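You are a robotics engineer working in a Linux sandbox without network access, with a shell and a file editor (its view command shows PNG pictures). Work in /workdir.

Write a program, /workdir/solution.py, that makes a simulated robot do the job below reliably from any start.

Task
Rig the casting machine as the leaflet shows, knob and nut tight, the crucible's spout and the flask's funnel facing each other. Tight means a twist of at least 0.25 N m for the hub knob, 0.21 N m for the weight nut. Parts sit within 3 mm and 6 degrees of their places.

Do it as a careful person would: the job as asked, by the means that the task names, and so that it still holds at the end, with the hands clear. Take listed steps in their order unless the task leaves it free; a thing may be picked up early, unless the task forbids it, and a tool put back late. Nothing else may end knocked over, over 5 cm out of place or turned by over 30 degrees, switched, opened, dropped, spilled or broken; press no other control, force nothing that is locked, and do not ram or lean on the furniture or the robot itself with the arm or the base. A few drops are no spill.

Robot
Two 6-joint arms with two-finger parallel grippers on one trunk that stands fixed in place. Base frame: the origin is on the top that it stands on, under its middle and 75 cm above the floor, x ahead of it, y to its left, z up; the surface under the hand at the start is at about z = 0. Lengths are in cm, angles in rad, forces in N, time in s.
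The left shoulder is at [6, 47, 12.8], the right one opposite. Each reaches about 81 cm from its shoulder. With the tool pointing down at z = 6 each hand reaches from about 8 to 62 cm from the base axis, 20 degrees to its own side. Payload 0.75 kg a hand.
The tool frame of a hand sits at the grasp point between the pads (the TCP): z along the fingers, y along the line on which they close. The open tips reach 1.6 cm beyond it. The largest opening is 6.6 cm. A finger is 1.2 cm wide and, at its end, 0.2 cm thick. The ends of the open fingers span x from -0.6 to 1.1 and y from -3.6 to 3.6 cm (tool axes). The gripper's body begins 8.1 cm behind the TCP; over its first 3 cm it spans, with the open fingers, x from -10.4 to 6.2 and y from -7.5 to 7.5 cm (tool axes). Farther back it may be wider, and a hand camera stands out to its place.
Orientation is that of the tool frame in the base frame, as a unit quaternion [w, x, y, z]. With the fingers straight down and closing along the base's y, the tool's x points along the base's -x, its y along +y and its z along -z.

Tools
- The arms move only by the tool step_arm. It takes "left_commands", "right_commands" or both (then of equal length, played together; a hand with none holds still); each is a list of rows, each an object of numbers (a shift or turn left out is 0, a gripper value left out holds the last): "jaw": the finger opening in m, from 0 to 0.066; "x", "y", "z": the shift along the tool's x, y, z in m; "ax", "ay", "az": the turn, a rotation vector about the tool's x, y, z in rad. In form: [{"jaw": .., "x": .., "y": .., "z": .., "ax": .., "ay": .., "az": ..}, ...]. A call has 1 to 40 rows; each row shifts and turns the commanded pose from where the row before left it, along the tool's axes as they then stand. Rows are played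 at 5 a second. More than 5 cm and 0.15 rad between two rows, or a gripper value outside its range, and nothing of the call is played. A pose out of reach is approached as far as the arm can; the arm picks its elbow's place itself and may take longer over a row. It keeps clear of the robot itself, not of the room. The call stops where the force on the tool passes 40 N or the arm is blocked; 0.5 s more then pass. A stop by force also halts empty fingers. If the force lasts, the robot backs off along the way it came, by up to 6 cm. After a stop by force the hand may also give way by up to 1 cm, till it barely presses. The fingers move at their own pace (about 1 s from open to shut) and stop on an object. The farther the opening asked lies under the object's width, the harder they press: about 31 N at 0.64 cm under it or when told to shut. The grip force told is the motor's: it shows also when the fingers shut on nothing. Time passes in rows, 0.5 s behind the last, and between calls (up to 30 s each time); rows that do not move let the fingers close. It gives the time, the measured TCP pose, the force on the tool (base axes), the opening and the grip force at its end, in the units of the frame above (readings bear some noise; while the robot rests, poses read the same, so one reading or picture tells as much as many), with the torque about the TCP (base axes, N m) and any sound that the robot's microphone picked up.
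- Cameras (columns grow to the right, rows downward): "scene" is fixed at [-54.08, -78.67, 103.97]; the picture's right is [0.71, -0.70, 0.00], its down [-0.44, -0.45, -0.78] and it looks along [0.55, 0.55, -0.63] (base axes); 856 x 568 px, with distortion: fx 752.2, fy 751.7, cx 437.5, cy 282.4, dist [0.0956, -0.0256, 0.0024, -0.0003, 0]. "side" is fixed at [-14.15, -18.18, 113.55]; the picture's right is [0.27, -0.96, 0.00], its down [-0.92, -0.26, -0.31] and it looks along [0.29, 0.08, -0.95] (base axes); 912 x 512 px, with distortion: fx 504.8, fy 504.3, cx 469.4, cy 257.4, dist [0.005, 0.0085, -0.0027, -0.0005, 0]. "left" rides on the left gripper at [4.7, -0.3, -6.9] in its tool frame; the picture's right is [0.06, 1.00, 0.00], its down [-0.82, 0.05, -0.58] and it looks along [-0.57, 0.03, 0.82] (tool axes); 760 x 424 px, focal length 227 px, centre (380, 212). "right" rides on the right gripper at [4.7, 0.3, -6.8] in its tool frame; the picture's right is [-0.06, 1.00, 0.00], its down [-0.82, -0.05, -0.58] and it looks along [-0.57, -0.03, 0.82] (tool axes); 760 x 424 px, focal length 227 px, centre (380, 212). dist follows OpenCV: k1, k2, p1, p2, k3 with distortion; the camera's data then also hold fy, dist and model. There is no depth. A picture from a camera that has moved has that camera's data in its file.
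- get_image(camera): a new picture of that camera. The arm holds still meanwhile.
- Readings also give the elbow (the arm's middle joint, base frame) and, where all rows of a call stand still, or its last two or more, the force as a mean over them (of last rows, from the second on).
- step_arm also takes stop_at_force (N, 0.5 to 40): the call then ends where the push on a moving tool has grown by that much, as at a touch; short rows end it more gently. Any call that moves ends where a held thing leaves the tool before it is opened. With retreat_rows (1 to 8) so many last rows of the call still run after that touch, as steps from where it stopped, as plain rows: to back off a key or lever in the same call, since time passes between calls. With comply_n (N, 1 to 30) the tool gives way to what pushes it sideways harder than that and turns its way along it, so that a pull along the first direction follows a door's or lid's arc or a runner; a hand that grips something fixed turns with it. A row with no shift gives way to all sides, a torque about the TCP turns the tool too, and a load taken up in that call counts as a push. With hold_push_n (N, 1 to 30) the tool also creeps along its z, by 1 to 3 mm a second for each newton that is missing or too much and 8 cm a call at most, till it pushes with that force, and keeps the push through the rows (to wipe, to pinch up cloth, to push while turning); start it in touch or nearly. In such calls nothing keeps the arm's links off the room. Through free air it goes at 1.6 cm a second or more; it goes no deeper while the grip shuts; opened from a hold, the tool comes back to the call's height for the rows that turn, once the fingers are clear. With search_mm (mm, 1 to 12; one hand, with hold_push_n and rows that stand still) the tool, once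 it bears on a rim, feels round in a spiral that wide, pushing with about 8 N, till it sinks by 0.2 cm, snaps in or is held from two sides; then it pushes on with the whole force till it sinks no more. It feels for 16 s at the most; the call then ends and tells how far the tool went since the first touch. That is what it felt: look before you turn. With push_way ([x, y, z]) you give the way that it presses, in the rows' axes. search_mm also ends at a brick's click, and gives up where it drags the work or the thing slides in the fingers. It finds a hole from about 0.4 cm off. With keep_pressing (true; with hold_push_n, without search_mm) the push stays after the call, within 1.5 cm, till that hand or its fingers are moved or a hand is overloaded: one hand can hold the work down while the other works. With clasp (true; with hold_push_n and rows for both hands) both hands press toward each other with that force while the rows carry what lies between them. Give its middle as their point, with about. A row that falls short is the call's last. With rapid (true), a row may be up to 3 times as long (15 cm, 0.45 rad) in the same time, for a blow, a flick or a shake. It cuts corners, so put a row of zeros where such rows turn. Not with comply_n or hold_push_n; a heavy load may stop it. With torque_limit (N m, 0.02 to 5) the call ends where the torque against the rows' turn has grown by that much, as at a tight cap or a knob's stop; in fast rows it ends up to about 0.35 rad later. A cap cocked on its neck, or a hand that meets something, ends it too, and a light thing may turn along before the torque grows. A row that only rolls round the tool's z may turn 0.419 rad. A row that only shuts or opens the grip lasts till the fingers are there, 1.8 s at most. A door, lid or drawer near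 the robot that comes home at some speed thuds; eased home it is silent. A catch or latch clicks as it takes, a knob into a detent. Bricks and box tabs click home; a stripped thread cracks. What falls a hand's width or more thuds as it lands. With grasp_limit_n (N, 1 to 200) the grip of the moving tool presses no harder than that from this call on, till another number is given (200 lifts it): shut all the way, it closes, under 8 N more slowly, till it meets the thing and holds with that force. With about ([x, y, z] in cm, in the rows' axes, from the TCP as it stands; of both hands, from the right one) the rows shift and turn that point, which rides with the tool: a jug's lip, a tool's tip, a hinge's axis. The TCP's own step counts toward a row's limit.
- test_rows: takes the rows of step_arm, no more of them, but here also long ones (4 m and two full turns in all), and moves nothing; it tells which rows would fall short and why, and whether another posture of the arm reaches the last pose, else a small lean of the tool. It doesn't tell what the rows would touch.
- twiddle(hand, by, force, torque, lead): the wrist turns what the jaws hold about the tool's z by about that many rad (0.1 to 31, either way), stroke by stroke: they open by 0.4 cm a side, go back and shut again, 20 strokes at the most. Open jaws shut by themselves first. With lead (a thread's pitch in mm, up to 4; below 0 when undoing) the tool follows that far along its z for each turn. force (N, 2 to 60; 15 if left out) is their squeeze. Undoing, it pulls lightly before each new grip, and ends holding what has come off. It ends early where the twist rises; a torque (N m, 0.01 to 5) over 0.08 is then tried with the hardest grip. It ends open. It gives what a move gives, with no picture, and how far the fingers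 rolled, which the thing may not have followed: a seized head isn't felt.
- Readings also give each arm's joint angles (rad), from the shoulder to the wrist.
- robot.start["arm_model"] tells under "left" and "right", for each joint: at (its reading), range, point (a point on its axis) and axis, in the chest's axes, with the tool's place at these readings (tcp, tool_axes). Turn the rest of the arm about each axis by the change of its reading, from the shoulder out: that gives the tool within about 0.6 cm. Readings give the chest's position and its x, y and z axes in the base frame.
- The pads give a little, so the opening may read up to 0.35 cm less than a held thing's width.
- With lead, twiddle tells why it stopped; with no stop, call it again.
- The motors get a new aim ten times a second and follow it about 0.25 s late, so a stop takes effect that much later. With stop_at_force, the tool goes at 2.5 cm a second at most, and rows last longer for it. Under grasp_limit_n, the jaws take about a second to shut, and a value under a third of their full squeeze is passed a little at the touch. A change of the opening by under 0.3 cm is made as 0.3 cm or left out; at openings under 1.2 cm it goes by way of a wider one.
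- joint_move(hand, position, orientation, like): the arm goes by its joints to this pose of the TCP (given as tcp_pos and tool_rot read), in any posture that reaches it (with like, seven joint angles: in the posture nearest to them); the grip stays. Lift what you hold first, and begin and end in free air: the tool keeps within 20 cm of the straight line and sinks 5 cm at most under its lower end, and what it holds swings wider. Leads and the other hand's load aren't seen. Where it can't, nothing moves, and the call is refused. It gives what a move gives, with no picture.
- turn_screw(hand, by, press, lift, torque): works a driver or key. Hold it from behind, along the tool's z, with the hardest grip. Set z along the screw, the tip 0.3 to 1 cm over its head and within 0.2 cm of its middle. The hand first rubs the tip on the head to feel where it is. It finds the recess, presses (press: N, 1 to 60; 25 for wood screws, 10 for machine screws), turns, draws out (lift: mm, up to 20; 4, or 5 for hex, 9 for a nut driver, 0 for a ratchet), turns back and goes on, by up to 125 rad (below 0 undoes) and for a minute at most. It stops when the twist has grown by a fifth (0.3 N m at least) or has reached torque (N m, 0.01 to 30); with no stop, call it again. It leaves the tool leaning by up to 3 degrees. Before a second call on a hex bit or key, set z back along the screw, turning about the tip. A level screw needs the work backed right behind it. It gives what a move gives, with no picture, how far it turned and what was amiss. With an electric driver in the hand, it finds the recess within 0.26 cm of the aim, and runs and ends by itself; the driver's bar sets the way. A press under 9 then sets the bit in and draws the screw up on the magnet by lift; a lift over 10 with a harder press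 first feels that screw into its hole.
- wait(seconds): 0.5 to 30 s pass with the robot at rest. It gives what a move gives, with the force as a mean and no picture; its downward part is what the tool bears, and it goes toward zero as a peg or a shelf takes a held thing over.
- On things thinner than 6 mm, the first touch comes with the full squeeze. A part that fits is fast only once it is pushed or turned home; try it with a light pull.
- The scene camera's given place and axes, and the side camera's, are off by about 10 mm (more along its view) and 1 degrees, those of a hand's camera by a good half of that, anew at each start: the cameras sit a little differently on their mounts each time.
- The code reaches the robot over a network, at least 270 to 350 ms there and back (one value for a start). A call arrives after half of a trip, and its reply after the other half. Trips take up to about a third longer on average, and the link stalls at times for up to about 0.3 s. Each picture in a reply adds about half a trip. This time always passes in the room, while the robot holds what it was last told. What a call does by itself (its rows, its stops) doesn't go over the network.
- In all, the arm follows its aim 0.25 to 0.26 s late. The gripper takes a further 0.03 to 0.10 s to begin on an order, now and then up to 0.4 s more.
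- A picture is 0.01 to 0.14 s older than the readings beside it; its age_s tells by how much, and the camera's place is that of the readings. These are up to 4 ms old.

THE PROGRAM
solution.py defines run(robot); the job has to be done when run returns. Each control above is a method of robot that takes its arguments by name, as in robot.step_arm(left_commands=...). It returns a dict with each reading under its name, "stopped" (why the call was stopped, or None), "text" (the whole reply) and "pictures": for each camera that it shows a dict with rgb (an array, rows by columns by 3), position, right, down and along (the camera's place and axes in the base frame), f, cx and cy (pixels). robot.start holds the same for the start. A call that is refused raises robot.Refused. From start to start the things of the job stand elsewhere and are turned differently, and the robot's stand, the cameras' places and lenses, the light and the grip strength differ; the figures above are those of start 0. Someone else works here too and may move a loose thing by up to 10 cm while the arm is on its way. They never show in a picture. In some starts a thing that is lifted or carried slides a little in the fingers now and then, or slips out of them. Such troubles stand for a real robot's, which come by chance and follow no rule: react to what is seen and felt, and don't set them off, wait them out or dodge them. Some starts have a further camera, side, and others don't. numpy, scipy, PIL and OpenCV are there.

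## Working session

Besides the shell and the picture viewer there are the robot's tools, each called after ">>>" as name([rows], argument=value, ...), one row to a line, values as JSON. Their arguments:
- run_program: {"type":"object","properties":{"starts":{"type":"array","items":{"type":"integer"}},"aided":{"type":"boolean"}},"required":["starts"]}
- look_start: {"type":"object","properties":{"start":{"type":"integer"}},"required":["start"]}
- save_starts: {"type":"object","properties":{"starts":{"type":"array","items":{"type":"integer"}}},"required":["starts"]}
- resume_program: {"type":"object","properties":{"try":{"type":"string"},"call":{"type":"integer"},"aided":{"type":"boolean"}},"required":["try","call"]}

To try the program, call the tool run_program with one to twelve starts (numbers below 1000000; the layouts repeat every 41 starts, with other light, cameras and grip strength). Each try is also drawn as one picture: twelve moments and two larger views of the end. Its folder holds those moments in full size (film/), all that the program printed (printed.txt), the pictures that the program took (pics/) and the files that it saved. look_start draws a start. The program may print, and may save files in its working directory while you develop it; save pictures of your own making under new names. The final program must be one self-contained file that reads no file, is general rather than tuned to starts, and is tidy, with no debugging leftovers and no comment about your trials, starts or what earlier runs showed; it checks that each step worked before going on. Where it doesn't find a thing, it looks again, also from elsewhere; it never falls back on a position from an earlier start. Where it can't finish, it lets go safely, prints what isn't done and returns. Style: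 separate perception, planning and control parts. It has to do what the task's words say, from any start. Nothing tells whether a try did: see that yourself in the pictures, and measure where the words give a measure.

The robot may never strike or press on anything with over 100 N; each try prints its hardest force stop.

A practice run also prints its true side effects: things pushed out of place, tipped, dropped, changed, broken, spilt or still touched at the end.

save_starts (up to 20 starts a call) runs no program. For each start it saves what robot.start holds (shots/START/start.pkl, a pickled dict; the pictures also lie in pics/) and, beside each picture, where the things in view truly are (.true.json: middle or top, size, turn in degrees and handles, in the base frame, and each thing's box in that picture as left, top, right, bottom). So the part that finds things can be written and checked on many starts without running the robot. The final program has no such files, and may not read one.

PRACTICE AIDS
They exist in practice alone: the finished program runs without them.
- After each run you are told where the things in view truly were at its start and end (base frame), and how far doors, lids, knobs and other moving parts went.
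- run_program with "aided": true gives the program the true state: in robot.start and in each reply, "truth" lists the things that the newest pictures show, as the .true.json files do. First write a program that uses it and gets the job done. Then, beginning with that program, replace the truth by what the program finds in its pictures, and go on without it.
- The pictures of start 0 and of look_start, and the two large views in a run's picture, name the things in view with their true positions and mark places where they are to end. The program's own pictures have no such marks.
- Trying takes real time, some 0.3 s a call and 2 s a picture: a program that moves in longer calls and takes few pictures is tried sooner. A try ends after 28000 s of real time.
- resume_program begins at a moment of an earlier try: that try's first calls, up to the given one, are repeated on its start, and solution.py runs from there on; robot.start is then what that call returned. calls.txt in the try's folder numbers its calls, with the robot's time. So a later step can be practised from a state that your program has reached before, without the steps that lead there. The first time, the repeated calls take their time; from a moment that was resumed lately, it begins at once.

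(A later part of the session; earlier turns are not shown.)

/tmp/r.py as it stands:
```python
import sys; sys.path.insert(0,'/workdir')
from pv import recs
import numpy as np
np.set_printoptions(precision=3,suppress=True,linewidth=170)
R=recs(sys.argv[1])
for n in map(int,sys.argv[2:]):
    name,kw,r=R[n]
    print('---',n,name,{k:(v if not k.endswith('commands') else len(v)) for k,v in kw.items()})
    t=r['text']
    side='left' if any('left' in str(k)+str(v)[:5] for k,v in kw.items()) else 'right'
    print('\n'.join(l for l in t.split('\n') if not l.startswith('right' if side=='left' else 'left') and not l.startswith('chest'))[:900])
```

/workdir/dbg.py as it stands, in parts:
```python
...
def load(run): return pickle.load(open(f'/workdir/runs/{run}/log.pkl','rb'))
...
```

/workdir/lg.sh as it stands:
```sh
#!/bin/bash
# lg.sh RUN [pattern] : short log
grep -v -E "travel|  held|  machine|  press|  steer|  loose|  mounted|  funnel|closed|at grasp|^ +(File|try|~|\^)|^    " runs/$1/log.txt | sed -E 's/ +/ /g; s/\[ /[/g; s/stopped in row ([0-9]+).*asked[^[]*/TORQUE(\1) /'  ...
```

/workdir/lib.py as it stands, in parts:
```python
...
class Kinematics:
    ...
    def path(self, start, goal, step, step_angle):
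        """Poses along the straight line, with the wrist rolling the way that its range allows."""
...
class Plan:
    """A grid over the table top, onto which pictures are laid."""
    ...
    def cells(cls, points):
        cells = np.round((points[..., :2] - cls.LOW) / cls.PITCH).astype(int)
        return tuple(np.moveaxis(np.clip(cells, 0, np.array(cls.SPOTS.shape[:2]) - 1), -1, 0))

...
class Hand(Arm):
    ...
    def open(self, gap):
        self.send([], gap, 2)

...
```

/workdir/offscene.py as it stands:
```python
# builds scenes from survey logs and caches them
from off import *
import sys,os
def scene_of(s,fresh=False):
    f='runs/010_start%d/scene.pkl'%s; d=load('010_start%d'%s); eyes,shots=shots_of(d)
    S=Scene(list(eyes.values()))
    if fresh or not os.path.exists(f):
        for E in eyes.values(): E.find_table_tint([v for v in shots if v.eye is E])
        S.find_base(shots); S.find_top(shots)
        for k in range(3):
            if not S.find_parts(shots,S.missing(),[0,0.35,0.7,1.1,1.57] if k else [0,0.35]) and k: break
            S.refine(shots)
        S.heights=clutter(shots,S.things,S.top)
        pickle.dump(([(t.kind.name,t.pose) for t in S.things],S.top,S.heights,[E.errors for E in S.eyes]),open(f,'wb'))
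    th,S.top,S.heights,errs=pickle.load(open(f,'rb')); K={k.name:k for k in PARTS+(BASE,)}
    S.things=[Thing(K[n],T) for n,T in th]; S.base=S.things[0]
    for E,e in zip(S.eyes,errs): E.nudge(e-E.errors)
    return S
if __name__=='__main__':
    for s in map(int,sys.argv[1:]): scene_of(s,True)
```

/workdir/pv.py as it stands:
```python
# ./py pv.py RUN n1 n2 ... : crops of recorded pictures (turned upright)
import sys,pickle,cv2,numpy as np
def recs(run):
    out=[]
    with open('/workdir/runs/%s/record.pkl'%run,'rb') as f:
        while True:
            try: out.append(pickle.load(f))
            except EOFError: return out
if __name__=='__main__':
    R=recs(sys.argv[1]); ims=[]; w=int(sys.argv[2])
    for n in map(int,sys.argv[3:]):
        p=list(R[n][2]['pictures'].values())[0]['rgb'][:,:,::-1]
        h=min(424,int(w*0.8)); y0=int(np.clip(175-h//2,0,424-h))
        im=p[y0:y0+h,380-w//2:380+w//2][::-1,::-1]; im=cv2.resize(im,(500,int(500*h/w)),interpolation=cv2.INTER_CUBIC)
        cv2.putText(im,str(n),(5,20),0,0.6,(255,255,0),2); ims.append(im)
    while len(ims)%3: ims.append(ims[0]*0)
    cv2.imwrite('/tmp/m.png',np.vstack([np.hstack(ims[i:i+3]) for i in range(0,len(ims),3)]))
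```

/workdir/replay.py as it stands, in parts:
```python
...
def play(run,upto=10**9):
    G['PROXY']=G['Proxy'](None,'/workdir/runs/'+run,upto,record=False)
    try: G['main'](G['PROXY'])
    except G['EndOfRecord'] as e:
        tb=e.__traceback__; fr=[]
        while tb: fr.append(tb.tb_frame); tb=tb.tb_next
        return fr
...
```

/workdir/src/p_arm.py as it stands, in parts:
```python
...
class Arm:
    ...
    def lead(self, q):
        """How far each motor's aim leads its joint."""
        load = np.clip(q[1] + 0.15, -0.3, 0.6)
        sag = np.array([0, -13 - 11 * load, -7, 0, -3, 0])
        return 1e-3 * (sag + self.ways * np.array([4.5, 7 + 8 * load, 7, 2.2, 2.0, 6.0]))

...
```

```bash
cd /workdir && awk -F'[][]' '$2>=174 && $2<=250' runs/026_start4/log.txt | sed -E 's/ +/ /g; s/\[ /[/g' | cut -c1-150 | grep -v "  press" | awk '!/steer/ || (++n%6==1)' | head -50; ./py /tmp/r.py 026_start4 175 176 177 | cut -c1-600
```

```text
[174] held sup 0.83 n 301 [0.1 -0.1 -2.2 -0.1 -3.7 0.1] moved 0.84 n 296 [0.2 -0. -2.3 -0.2 -4. 0.1]
[174] machine 0.75 [(166, 0.69)] [-0.3 -0.1 0.2 -0.1 0. 0.1] 
[174] lowered [1. 2.9 34.5 4.7 -1.1 0.1] gap 3.56/27 F [2.9 3.4 3.3] Tz 0.02 j5 -0.41
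[177] steer [0. 0. -84.3] gap 3.56/27 F [1.5 2.5 -4. ] Tz -0.02 j5 -0.56
[183] steer [0. 0. -90.3] gap 3.56/27 F [-1.9 -3.4 -5.7] Tz 0.01 j5 -0.56
[189] steer [0. 0. -74.3] gap 3.56/27 F [-1. -1.2 -5.5] Tz 0.00 j5 -0.56
[195] steer [0. 0. -66.4] gap 3.56/27 F [1.7 3.8 -3. ] Tz 0.00 j5 -0.56
[201] steer [0. 0. -68.5] gap 3.56/28 F [-0.5 -1.1 -4.8] Tz 0.01 j5 -0.56
[207] steer [0. 0. -64.2] gap 3.56/27 F [-1.3 -3.5 -5.1] Tz 0.02 j5 -0.56
[213] steer [0. 0. -52.6] gap 3.56/27 F [1.4 2.7 -3.7] Tz 0.04 j5 -0.56
[219] steer [0. 0. -43.7] gap 3.56/27 F [0.9 1.5 -4.3] Tz 0.00 j5 -0.56
[225] steer [0. 0. -44.6] gap 3.56/27 F [-1.9 -3.7 -5.4] Tz 0.00 j5 -0.56
[231] steer [0. 0. -40.7] gap 3.56/27 F [-1.2 -1.5 -4.7] Tz 0.00 j5 -0.56
[238] shaken [-13.3 -27.4 62. -5.1 1.3 6.3] gap 3.56/27 F [-0.3 -0.6 -4.3] Tz -0.01 j5 -0.56
[240] TROUBLE the right arm was held up (out of reach) ['gap 6.59/0 F [-0. -0.2 -0.9] Tz 0.03 j5 0.09', 'gap 3.56/27 F [2.4 6.5 8.1] Tz -0.08 j5 -0.39
[242] TROUBLE the right arm was held up (out of reach) ['gap 6.59/0 F [-0. -0.2 -0.9] Tz 0.03 j5 0.09', 'gap 3.56/27 F [2.7 6.1 2.8] Tz 0.03 j5 -0.40'
[244] TROUBLE the right arm was held up (out of reach) ['gap 6.59/0 F [-0. -0.2 -0.9] Tz 0.03 j5 0.09', 'gap 3.56/27 F [2.9 5.2 -5.1] Tz 0.01 j5 -0.40
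[246] travel 38 risk 0.00 [40.68 -33.69 3.6 ]
[249] held sup 0.73 n 281 [0. -0.1 -2.6 -0.1 -4.8 0.1] moved 0.89 n 262 [0.1 -0. -3.1 -0.2 -5.7 0. ]
--- 175 step_arm {'right_commands': 3}
clock: 387.7
right_tcp_pos: [32.54, -1.11, 11.18]
right_tool_rot: [-0.081, -0.662, 0.744, -0.042]
right_contact_force: [-0.3, -1.8, -6.1]
right_mean force: [-0.58, -1.49, -4.1]
right_ft_torque: [0.06, -0.01, 0.02]
right_finger_gap: 3.56
right_finger_force: 26.9
right_joint angles: [1.056, 0.874, 0.0, 0.585, -0.03, 1.866, -0.407]
right_elbow: [19.21, -23.59, 27.49]
right joints allow a turn about the tool's z of: [3.316, -2.618]
--- 176 step_arm {'right_commands': 9}
clock: 390.4
right_tcp_pos: [32.44, -3.22, 11.22]
right_tool_rot: [0.151, 0.698, -0.692, 0.106]
right_contact_force: [3.7, 8.7, 26.0]
right_mean force: [2.86, 6.87, 24.22]
right_ft_torque: [1.48, -0.26, -0.13]
right_finger_gap: 3.56
right_finger_force: 27.0
right_joint angles: [1.073, 1.007, 0.0, 0.361, -0.138, 2.122, -0.557]
right_elbow: [19.61, -21.9, 23.79]
right joints allow a turn about the tool's z of: [3.491, -2.443]
--- 177 step_arm {'right_commands': 5}
clock: 392.2
right_tcp_pos: [31.79, -4.19, 19.28]
right_tool_rot: [0.094, 0.702, -0.701, 0.086]
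right_contact_force: [2.5, 4.4, -4.6]
right_mean force: [1.47, 2.5, -4.02]
right_ft_torque: [0.05, 0.03, -0.02]
right_finger_gap: 3.56
right_finger_force: 26.6
right_joint angles: [1.073, 0.827, 0.0, 0.408, -0.131, 2.133, -0.559]
right_elbow: [18.49, -24.12, 28.7]
right joints allow a turn about the tool's z of: [3.491, -2.443]
```

```bash
cd /workdir && for s in 0 1 2 3 4 5 10 11; do echo "start $s"; ./lg.sh 026_start$s 110 | awk '/=====/{n++} n<=2' | grep -E "=====|lowered|shaken" | head -14; done | head -120
```

```text
start 0
[36] ===== casting arm : casting arm cost 0.6 (0, 0, 12) 0.0 None [31.77 -1.93 1.13] tilt 0.01
[84] lowered [0.5 -0.3 -0.1 0.4 0.1 0.3] gap 3.55/32 F [-1.6 2. 6.2] Tz 0.11 j5 2.48
[88] ===== washer : washer cost 1.4 (0, 0, 7) 4.4505895925855405 None [45.18 33.95 1.03] tilt 0.00
[127] lowered [0.3 -0.3 4.7 0.4 -0.2 -0.2] gap 2.66/31 F [-0.7 0.5 4.9] Tz -0.01 j5 -0.67
[132] shaken [0.1 1. 1.2 0.3 0.3 0.2] gap 2.66/31 F [-0.4 0.8 1.1] Tz 0.02 j5 -0.67
[135] lowered [0.4 -0.5 0.9 0.2 -0.1 -0.1] gap 2.66/31 F [-1.1 1.8 7.9] Tz 0.04 j5 -0.67
start 1
[36] ===== casting arm : flask cost 4.0 (1, 0, 0) None [35. -41. 2.49] [43.46 -23.39 2.34] tilt 0.01
[53] ===== casting arm : casting arm cost 1.3 (1, 0, 0) 0.0 None [18.47 -12.75 0.63] tilt 0.04
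[101] lowered [0.3 0.3 16. -0.2 0. 0.5] gap 3.58/29 F [-1.7 -3.2 2. ] Tz 0.09 j5 2.53
[108] shaken [0.5 0.3 15.5 -0.8 0. 0.1] gap 3.58/28 F [-3.3 -6. 2.4] Tz 0.12 j5 2.54
[111] lowered [0.3 0.2 16.3 3.1 0.1 0.4] gap 3.58/29 F [-1.9 -3.7 4.4] Tz 0.09 j5 2.54
[118] shaken [0.6 0.3 15.8 -0.8 0.1 0.1] gap 3.58/29 F [-3.1 -6.1 1.5] Tz 0.18 j5 2.57
[121] lowered [0.4 0.2 16. 0.6 -0.3 0.3] gap 3.58/28 F [-1. -3.6 4. ] Tz 0.07 j5 2.57
[128] shaken [0.2 -0.1 13.3 -0.9 0.2 -0. ] gap 3.58/29 F [-2.8 -6.2 -2.2] Tz 0.06 j5 2.58
[135] lowered [0.1 0.2 -0. 0.1 -0.1 0.4] gap 3.58/29 F [-1.1 -2.6 8.7] Tz 0.05 j5 2.57
start 2
[36] ===== casting arm : cradle cost 4.0 (1, 0, 0) None [55. -26. 0.] [32.05 -3.32 -0.02] tilt 0.00
[54] ===== casting arm : casting arm cost 9.9 (0, 11, 0) None [35.5 54. 0. ] [11.75 14.33 -0.02] tilt 0.00
start 3
[36] ===== casting arm : casting arm cost 0.6 (1, 0, 12) 0.0 None [24.1 -12.82 0.54] tilt 0.04
[85] lowered [0.4 0.1 -0. 0.4 -0.5 -0.1] gap 3.57/32 F [0.7 -0.2 6. ] Tz 0.07 j5 -0.63
[89] ===== washer : washer cost 5.0 (0, 2, 5) 1.832595714594046 None [45.78 8.24 -0.07] tilt 0.00
[147] lowered [0.9 -1.5 7. -0.6 -0.5 -0.5] gap 2.69/33 F [-1.1 1.8 8.4] Tz -0.05 j5 2.40
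[156] shaken [0.7 -1.9 9.1 -0.2 -0.3 -0. ] gap 2.69/34 F [-3.9 5.4 -0.1] Tz -0.04 j5 2.42
[160] lowered [0.8 -1.6 7. -0.8 -0.6 -0.4] gap 2.69/33 F [-0.8 1.3 8.5] Tz -0.03 j5 2.40
[170] shaken [1. -1.7 7. -0.2 -0.2 -0. ] gap 2.69/33 F [-2. 3. 2.1] Tz -0.02 j5 2.41
[173] lowered [0.7 -1.7 7. -0.5 -0.4 -0.5] gap 2.69/33 F [-1.9 3.3 5. ] Tz 0.03 j5 2.40
[180] shaken [0.6 -1.6 7.1 -0. -0.2 0. ] gap 2.69/32 F [-3.6 4.5 -0.8] Tz 0.04 j5 2.42
[183] lowered [0.8 -1.7 6.9 -0.5 -0.5 -0.3] gap 2.69/33 F [-2.6 3.4 6.5] Tz 0.00 j5 2.41
[197] shaken [0.7 -1.7 6.9 -0. 0. 0.1] gap 2.69/33 F [-5.5 8.6 7.1] Tz -0.07 j5 2.42
[200] lowered [0.8 -1.6 6.9 -0.7 -0.8 -0.2] gap 2.69/33 F [-0.5 1.6 6.8] Tz 0.04 j5 2.41
[209] shaken [0.9 -1.5 7.4 -0.1 0.1 0.3] gap 2.69/33 F [-3.2 4.9 2.2] Tz -0.01 j5 2.42
[212] lowered [0.9 -1.7 6.9 -0.4 -0.5 -0.1] gap 2.69/33 F [-2.7 5.1 9.3] Tz -0.03 j5 2.41
start 4
[36] ===== casting arm : casting arm cost 0.9 (1, 0, 12) 0.0 None [17.32 -2.83 1.15] tilt 0.00
[78] lowered [0.3 0.1 16. -0.1 0.3 0. ] gap 3.56/26 F [-3.4 -5.5 1.4] Tz 0.10 j5 -0.43
[87] shaken [0.5 -0. 15.5 -0.9 0.1 0. ] gap 3.56/27 F [-2.1 -5.9 3.6] Tz 0.08 j5 -0.42
[90] lowered [0.4 0.2 16.4 2.1 -0.2 0.3] gap 3.56/27 F [-3. -6.3 2.2] Tz 0.01 j5 -0.42
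[99] shaken [-0.2 -0.2 13.9 -1.3 0.3 0.2] gap 3.56/27 F [-4.6 -10.2 3.5] Tz 0.11 j5 -0.41
[102] lowered [0.6 0.3 16.6 4.5 -0.2 -0.5] gap 3.56/28 F [-1.7 -3.4 4.1] Tz 0.11 j5 -0.41
[108] shaken [0.6 -0.1 15.6 -0.8 0.4 -0.2] gap 3.56/27 F [-2.7 -6. -0.3] Tz 0.08 j5 -0.41
[112] lowered [0.5 0.5 16. 1.1 -0.2 0.1] gap 3.56/27 F [0.4 -0.4 2.5] Tz 0.04 j5 -0.41
[117] shaken [0.3 0.4 15.6 -0.8 0.1 -0.2] gap 3.56/27 F [-2.8 -5.7 -2.5] Tz 0.09 j5 -0.40
[121] lowered [0.4 0.5 15.9 0.5 -0.1 0.3] gap 3.56/27 F [0.6 -0.1 2.9] Tz 0.01 j5 -0.41
[130] shaken [0.5 0.3 14.2 -0.9 0.2 0.1] gap 3.56/27 F [-1.4 -3.3 5.4] Tz 0.10 j5 -0.41
[133] lowered [0.5 0.7 16.2 3.4 -0.1 0.3] gap 3.56/27 F [0.2 -0.9 2.4] Tz 0.09 j5 -0.41
[161] lowered [1.1 2.4 34.2 1.1 -1.2 -0.1] gap 3.56/27 F [2. 2.9 3.6] Tz 0.02 j5 -0.40
[169] shaken [0.8 0.3 32.2 -0.5 0.3 0. ] gap 3.56/27 F [-1. -2. -0.8] Tz 0.02 j5 -0.42
start 5
[36] ===== casting arm : washer cost 5.9 (1, 0, 7) None [27.5 4. 0. ] [37.62 -2.6 -0.05] tilt 0.00
[53] ===== casting arm : casting arm cost 1.3 (0, 0, 12) 0.0 None [23.27 21.6 -0.04] tilt 0.00
[112] lowered [0.2 0.1 -0. 0.1 -0.2 -0.2] gap 3.56/26 F [0.3 -0.7 5.7] Tz -0.02 j5 2.51
start 10
[36] ===== casting arm : casting arm cost 1.2 (0, 0, 12) 0.0 None [29.24 21. 0. ] tilt 0.00
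[84] lowered [-0.2 0.1 0.1 0.3 -0.4 0. ] gap 3.58/20 F [-0.5 1. 2.3] Tz -0.01 j5 2.49
[88] ===== washer : washer cost 2.9 (0, 0, 0) 3.141592653589793 None [53.07 42.14 -0.02] tilt 0.05
[132] lowered [0.4 -0.4 3.4 -0.3 -0.5 0. ] gap 2.90/21 F [-0.9 0.7 6.6] Tz -0.03 j5 2.46
[145] shaken [0.3 -0.5 3.3 -0.2 0.1 0.2] gap 2.90/20 F [-2.6 3.1 6.9] Tz 0.03 j5 2.46
[148] lowered [0.4 -0.4 3.3 -0.1 -0.6 0.2] gap 2.90/21 F [0.2 0.6 8.6] Tz -0.01 j5 2.46
[159] shaken [0.3 -0.1 1.3 -0.1 0.2 0.2] gap 2.90/21 F [-2.2 2.4 0.9] Tz 0.00 j5 2.45
[162] lowered [0.2 -0.3 -0.6 -0.1 -0.8 0.1] gap 2.90/21 F [0.4 0.8 5. ] Tz 0.00 j5 2.46
start 11
[36] ===== casting arm : crucible cost 4.0 (1, 0, 2) None [22.5 -23.5 0. ] [33.31 -12.07 -0.12] tilt 0.00
[54] ===== casting arm : casting arm cost 1.8 (1, 2, 0) 0.0 None [43.26 -17.88 0.4 ] tilt 0.03
[94] lowered [0.4 0.4 16.6 -0.2 -0.1 0. ] gap 3.57/33 F [-1.6 -2.8 2.5] Tz 0.11 j5 2.42
[106] shaken [0.2 -0.1 9.3 -1.2 0.2 -0.1] gap 3.57/34 F [-2.4 -4.3 -4.7] Tz 0.02 j5 2.43
[111] lowered [0.2 0.1 0.1 -0. -0.3 0.4] gap 3.57/32 F [-2.4 -3.6 5.6] Tz 0.05 j5 2.41
```

```bash
cd /workdir && ls shots/3 shots/3/pics; python3 - <<'E'
import json,glob
for s in (3,4,0):
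    f=sorted(glob.glob(f'shots/{s}/**/*scene*.true.json',recursive=True))[0]
    d=json.load(open(f))
    d=d if isinstance(d,list) else d.get('things',d)
    print(s,[(t['name'],t.get('centre'),t.get('size'),t.get('yaw')) for t in d if any(k in t['name'] for k in ('rest','board','casting arm','chock','stick','leaflet'))])
print([t['name'] for t in d])
E
```

```text
shots/3:
pics
start.pkl

shots/3/pics:
000_left.json
000_left.png
000_left.true.json
000_right.json
000_right.png
000_right.true.json
000_scene.json
000_scene.png
000_scene.true.json
000_side.json
000_side.png
000_side.true.json
3 [('casting arm', [23.5, -11.2, 4.3], [32.0, 5.4, 7.4], 96.0), ('flask chock', [34.5, -28.0, 1.2], [4.4, 5.2, 2.4], -90.0), ('arm rest', [26.8, -5.6, 0.6], [21.2, 5.0, 1.2], -69.0), ('weight board', [36.3, 23.7, 1.5], [13.0, 25.0, 3.0], -93.0), ('casting machine leaflet', [61.9, -5.0, 13.3], [42.0, 19.3, 26.5], -91.0)]
4 [('casting arm', [17.6, -4.1, 4.9], [32.0, 5.4, 7.4], -73.0), ('arm rest', [16.6, 4.4, 0.6], [21.2, 5.0, 1.2], -77.0), ('flask chock', [29.5, -23.0, 1.2], [4.4, 5.2, 2.4], -90.0), ('casting machine leaflet', [56.1, -4.0, 13.3], [42.0, 19.3, 26.5], -91.0), ('stepped stick', [32.0, -51.5, 8.0], [3.4, 3.4, 13.9], -90.0)]
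0 [('casting arm', [30.5, -2.2, 4.9], [32.0, 5.4, 7.4], -170.0), ('flask chock', [34.5, -18.0, 1.2], [4.4, 5.2, 2.4], -90.0), ('arm rest', [21.9, 5.7, 0.6], [21.2, 5.0, 1.2], -82.0), ('weight board', [33.8, 37.5, 1.5], [13.0, 25.0, 3.0], -97.0), ('casting machine leaflet', [61.4, -1.6, 13.3], [42.0, 19.3, 26.5], -90.0)]
['casting arm', 'thick washer', 'counterweight', 'counterweight', 'counterweight', 'stop rod', 'flask cradle', 'plaster flask', 'crucible carriage', 'crucible', 'hub knob', 'weight nut', 'flask chock', 'arm rest', 'weight board', 'casting machine leaflet']
```

View /workdir/shots/3/pics/000_scene.png

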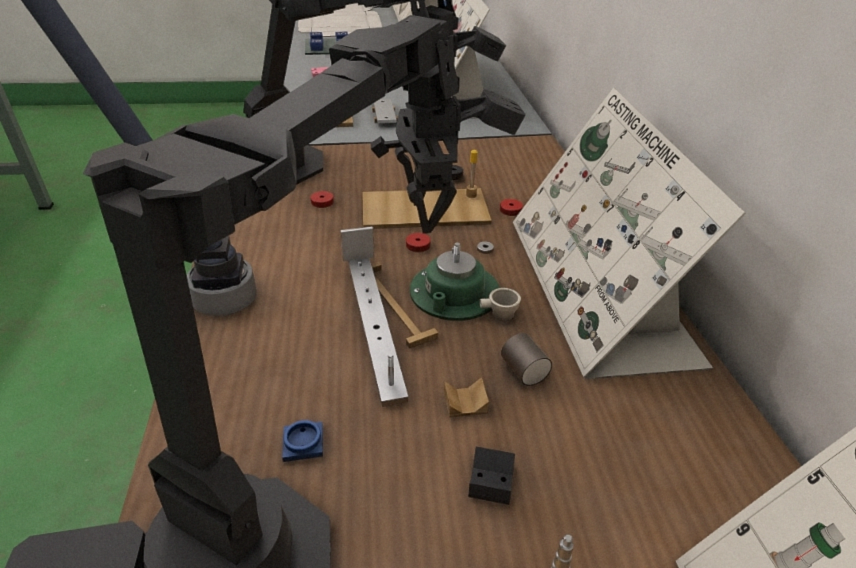

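```bash
cd /workdir && cat replay.py && cat > /tmp/hm.py <<'E'
import sys,pickle; sys.path.insert(0,'/workdir')
import numpy as np, cv2
import replay
E
cat offplan.py | head -40; ./lg.sh 026_start3 130 | grep -E "=====|TROUBLE" | head -12
```

```text
# ./py replay.py RUN [upto] : runs solution.py offline on a record
import sys
src=open('/workdir/solution.py').read()
G={'__name__':'sol'}; exec(compile(src,'solution.py','exec'),G)
def play(run,upto=10**9):
    G['PROXY']=G['Proxy'](None,'/workdir/runs/'+run,upto,record=False)
    try: G['main'](G['PROXY'])
    except G['EndOfRecord'] as e:
        tb=e.__traceback__; fr=[]
        while tb: fr.append(tb.tb_frame); tb=tb.tb_next
        return fr
if __name__=='__main__': play(sys.argv[1],*map(int,sys.argv[2:]))
# planner on cached survey scenes: plays the whole plan
from offscene import *
def play(S,s):
    P=Planner(S); out=[]; t0=time.time()
    for st in STEPS:
        for k in range(7):
            m=P.choose(st)
            out.append('%s%s%.0f%s'%(m.thing.kind.name.split()[-1][:4],'>' if m.spot is not None else ' ',min(m.cost,999),'' if m.way[0]==0 else '(%.0f,%.0f)'%(np.degrees(PITCHES[m.way[0]]),np.degrees(ROLLS[m.way[0]]))))
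            if m.spot is None or m.cost>200: break
            m.thing.pose=m.spot
        m.thing.pose=P.target(st,m.angle or 0); S.mounted[st]=m.thing
    print(s,' '.join(out),'%.0fs'%(time.time()-t0),flush=True)
if __name__=='__main__':
    for s in map(int,sys.argv[1:]): play(scene_of(s),s)
[36] ===== casting arm : casting arm cost 0.6 (1, 0, 12) 0.0 None [24.1 -12.82 0.54] tilt 0.04
[89] ===== washer : washer cost 5.0 (0, 2, 5) 1.832595714594046 None [45.78 8.24 -0.07] tilt 0.00
[738] TROUBLE the washer does not go onto its place ['gap 2.67/33 F [-0.1 0.4 -2. ] Tz -0.04 j5 2.41', 'gap 6.56/0 F [0.2 0.2 -1.2
[749] ===== washer : washer cost 1.4 (1, 0, 9) 3.926990816987241 None [20.25 1.4 0.02] tilt 0.01
[756] TROUBLE the fingers do not hold the washer squarely ['gap 6.56/0 F [-1.3 0.1 -1.7] Tz 0.00 j5 0.03', 'gap 0.00/18 F [1.4 -0.
[760] ===== washer : washer cost 1.5 (1, 0, 1) 6.021385919380436 None [20.62 1.88 0.01] tilt 0.02
[770] ===== washer : washer cost 1.5 (1, 0, 8) 4.1887902047863905 None [19.5 0.75 -0.05] tilt 0.00
[776] TROUBLE the fingers do not hold the washer squarely ['gap 6.56/0 F [-1.3 0.1 -1.7] Tz 0.00 j5 0.03', 'gap 0.00/18 F [1.3 0.3
[780] ===== washer : washer cost 12.5 (1, 0, 4) 5.235987755982989 None [19.61 1.09 -0.36] tilt 0.02
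[790] ===== washer : washer cost 2.9 (1, 2, 23) 0.0 None [16.98 -0.7 0. ] tilt 0.00
[856] ===== hub knob : hub knob cost 4.9 (0, 0, 6) None [20. 1.5 0. ] [44.92 36.78 0.09] tilt 0.00
[873] ===== hub knob : hub knob cost 0.2 (1, 0, 0) 5.235987755982989 None [20.19 1.56 0.74] tilt 0.00
```

```bash
cd /workdir && cat offscene.py && cat > hm.py <<'E'
# ./py hm.py RUN... : clutter map after the survey, with the true boxes of rest/board/chock
import sys,pickle
import numpy as np, cv2
import replay
G=replay.G
tiles=[]
for run in sys.argv[1:]:
    G['D']=lambda *a:None
    fr=replay.play(run,36)
    job=[f.f_locals['job'] for f in fr if 'job' in f.f_locals][0]
    S=job.scene; Plan=G['Plan']; h=S.heights
    im=np.dstack([np.where(h>0,np.clip(120+h*10,0,255),0)]*3).astype(np.uint8)
    for t in S.things: im[Plan.cells(G['apply'](t.pose,t.shape.skin))+(1,)]|=90
    im=cv2.resize(im,None,fx=4,fy=4,interpolation=cv2.INTER_NEAREST)
    truth=G['PROXY'].start.get('truth') or []
    for t in truth:
        if any(k in t['name'] for k in ('rest','board','chock','stick')):
            c=np.array(t['centre'][:2]); a=np.radians(t['yaw']); R=np.array([[np.cos(a),-np.sin(a)],[np.sin(a),np.cos(a)]])
            p=c+(np.array([[1,1],[1,-1],[-1,-1],[-1,1]])*np.array(t['size'][:2])/2)@R.T
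            cv2.polylines(im,[(((p-Plan.LOW)/Plan.PITCH+.5)*4)[:,::-1].astype(np.int32)],True,(0,0,255))
    tiles.append(im[100:560,160:1120][::-1,::-1])
cv2.imwrite('/tmp/m.png',np.vstack(tiles))
E
./py hm.py 026_start3 026_start4 026_start0
```

```text
# builds scenes from survey logs and caches them
from off import *
import sys,os
def scene_of(s,fresh=False):
    f='runs/010_start%d/scene.pkl'%s; d=load('010_start%d'%s); eyes,shots=shots_of(d)
    S=Scene(list(eyes.values()))
    if fresh or not os.path.exists(f):
        for E in eyes.values(): E.find_table_tint([v for v in shots if v.eye is E])
        S.find_base(shots); S.find_top(shots)
        for k in range(3):
            if not S.find_parts(shots,S.missing(),[0,0.35,0.7,1.1,1.57] if k else [0,0.35]) and k: break
            S.refine(shots)
        S.heights=clutter(shots,S.things,S.top)
        pickle.dump(([(t.kind.name,t.pose) for t in S.things],S.top,S.heights,[E.errors for E in S.eyes]),open(f,'wb'))
    th,S.top,S.heights,errs=pickle.load(open(f,'rb')); K={k.name:k for k in PARTS+(BASE,)}
    S.things=[Thing(K[n],T) for n,T in th]; S.base=S.things[0]
    for E,e in zip(S.eyes,errs): E.nudge(e-E.errors)
    return S
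if __name__=='__main__':
    for s in map(int,sys.argv[1:]): scene_of(s,True)
```

View /tmp/m.png

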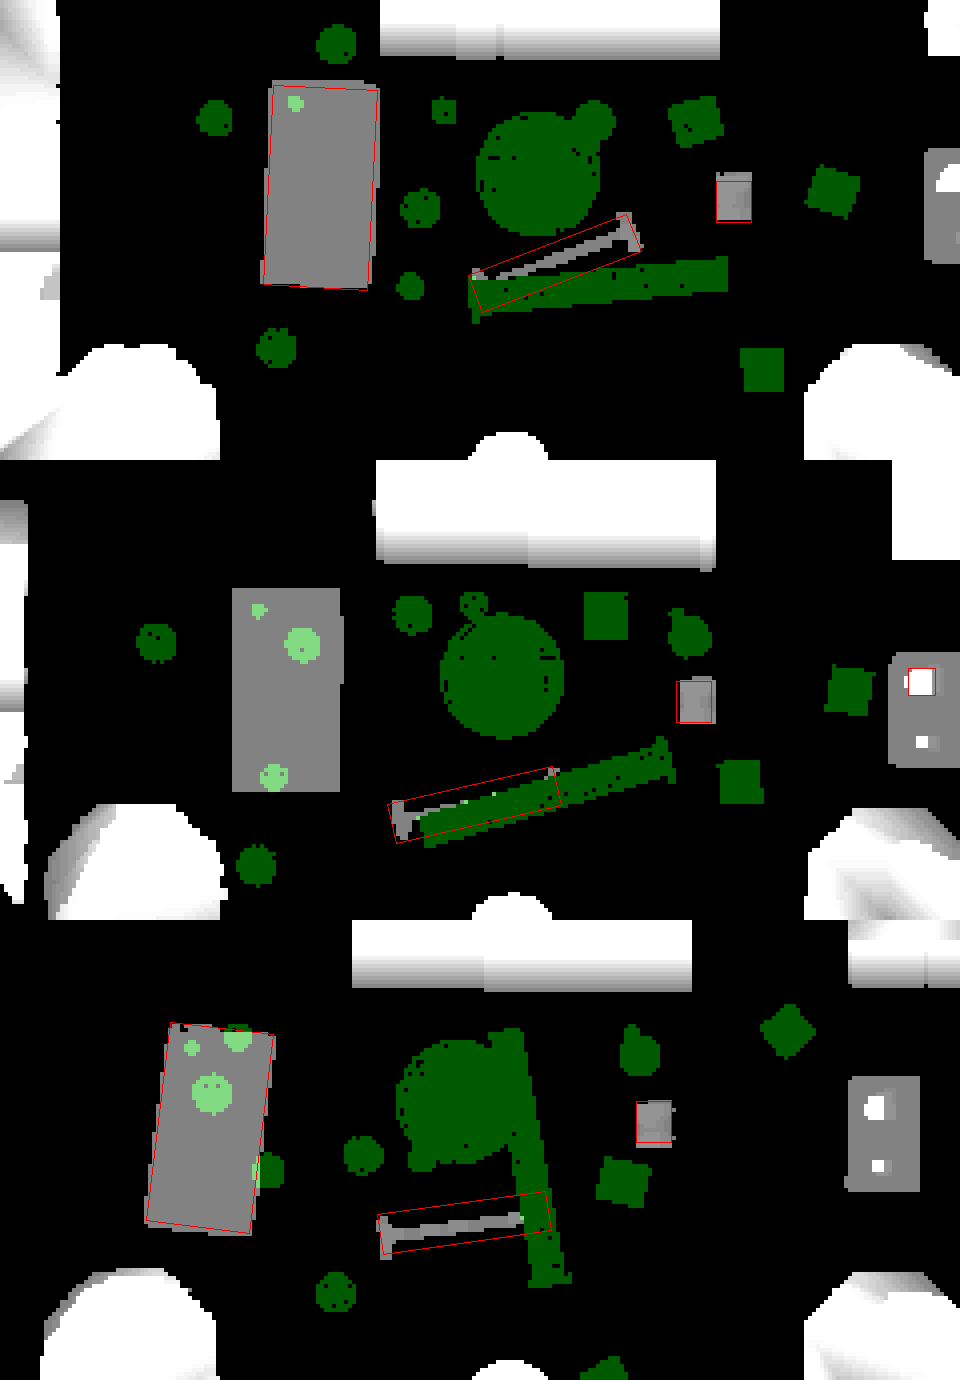

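```bash
cd /workdir && cat > /tmp/fr.py <<'E'
import sys,pickle
import numpy as np
import replay
G=replay.G; G['D']=lambda *a:None
Arm=G['Arm']; old=Arm.follow; rec=[]
def follow(self,postures,gap=None,rest=4,touching=False):
    w0=self.ways.copy(); clean=np.allclose(self.aim,self.q+self.lead(self.q)); q0=self.q.copy()
    old(self,postures,gap,rest,touching)
    if not touching and clean: rec.append((self.side,w0,self.ways.copy(),self.q-postures[-1],self.q.copy(),q0,self.load is not None,len(postures)))
Arm.follow=follow
out={}
for s in sys.argv[1:]:
    rec.clear(); replay.play('026_start'+s); out[s]=list(rec)
pickle.dump(out,open('/tmp/fr_%s.pkl'%sys.argv[1],'wb'))
E
(timeout 560 ./py /tmp/fr.py 4 0 10 > /dev/null &  timeout 560 ./py /tmp/fr.py 2 5 11 >/dev/null; wait); ls /tmp/fr_*
```

```text
/tmp/fr_2.pkl
/tmp/fr_4.pkl
```

```bash
cd /workdir && cat > /tmp/fr2.py <<'E'
import pickle,numpy as np
np.set_printoptions(precision=1,suppress=True,linewidth=170)
d={**pickle.load(open('/tmp/fr_4.pkl','rb')),**pickle.load(open('/tmp/fr_2.pkl','rb'))}
for s,rec in d.items():
  for side in ('left','right'):
    r=[x for x in rec if x[0]==side and np.all(x[1]!=0)]
    if len(r)<10: continue
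    w0,w1,e=(np.array([x[i] for x in r]) for i in (1,2,3)); e=e*1e3; dw=w1-w0
    b=(dw*e).sum(0)/(dw*dw).sum(0)
    print(s,side,len(r),'excess lead',b,'rms',e.std(0),'after',(e-dw*b).std(0), 'noflip',np.array([e[dw[:,j]==0,j].std() for j in range(6)]))
E
./py /tmp/fr2.py
```

```text
4 left 79 excess lead [-0.5  0.8  1.3  0.4  0.6 -0.6] rms [3.3 5.6 8.4 4.1 6.1 5.5] after [3.3 5.5 8.3 4.  6.1 5.4] noflip [2.7 4.8 7.9 3.4 5.8 5.4]
4 right 70 excess lead [-0.2 -0.  -1.1  1.4 -0.6 -0.2] rms [4.8 6.6 9.4 4.1 5.9 5.9] after [4.8 6.6 9.3 3.6 5.8 5.9] noflip [5.2 6.2 9.9 2.8 5.7 4.6]
0 left 83 excess lead [-0.5 -0.4 -0.2  0.9 -0.1  0. ] rms [2.2 3.8 4.4 3.8 3.8 3.9] after [2.1 3.8 4.4 3.6 3.8 3.9] noflip [1.9 3.6 3.9 3.7 3.1 3.8]
0 right 38 excess lead [ 1.4  0.1 -0.3  0.1  0.4  1.8] rms [3.5 4.2 6.6 4.3 5.5 5.8] after [3.  4.2 6.6 4.3 5.5 5.4] noflip [2.5 2.7 7.6 4.5 4.8 5.1]
10 left 92 excess lead [ 1.  -0.4  0.8  0.1  1.7  1.4] rms [3.6 4.6 6.6 3.2 4.6 5.2] after [3.4 4.5 6.5 3.2 4.2 4.9] noflip [3.5 4.3 5.7 2.8 3.8 4.7]
10 right 28 excess lead [-0.9  0.7  0.2  0.4  0.1  1.2] rms [2.6 5.1 8.1 3.6 5.4 4.3] after [2.5 5.  8.1 3.5 5.4 4. ] noflip [2.7 4.4 9.  3.4 3.7 3.4]
2 left 93 excess lead [-0.5  0.4 -0.2  1.   0.   3. ] rms [4.3 4.2 5.8 4.4 3.8 7.3] after [4.3 4.2 5.7 4.3 3.8 6.1] noflip [4.5 3.3 4.5 3.7 3.7 4.7]
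2 right 36 excess lead [ 0.9  1.1  1.7 -0.8  1.4  2.2] rms [ 4.5  5.9 10.1  4.5  6.3  6.8] after [4.3 5.7 9.7 4.4 6.  6.2] noflip [4.6 5.2 6.7 3.3 6.  6.1]
5 left 83 excess lead [0.7 0.6 1.7 0.  1.2 0.8] rms [2.5 3.6 6.1 3.2 4.9 4.3] after [2.4 3.4 5.7 3.2 4.8 4.2] noflip [2.4 2.8 5.6 2.9 5.  3.9]
5 right 44 excess lead [ 1.  -0.2  0.3  0.2  1.1  0.2] rms [3.5 3.8 5.6 4.3 5.7 4.7] after [3.2 3.8 5.6 4.3 5.5 4.6] noflip [2.6 3.2 5.8 4.4 5.8 5.1]
11 left 83 excess lead [0.6 0.5 0.9 0.4 0.2 0.3] rms [4.3 4.3 7.2 3.8 5.8 5.4] after [4.2 4.2 7.1 3.8 5.8 5.4] noflip [3.2 4.  7.3 3.8 6.  5.1]
11 right 47 excess lead [0.8 0.6 0.7 0.7 1.8 2.3] rms [4.8 5.2 7.  3.7 5.8 6. ] after [4.6 5.2 6.9 3.6 5.3 5.3] noflip [4.5 5.6 6.5 3.8 5.  5.3]
```

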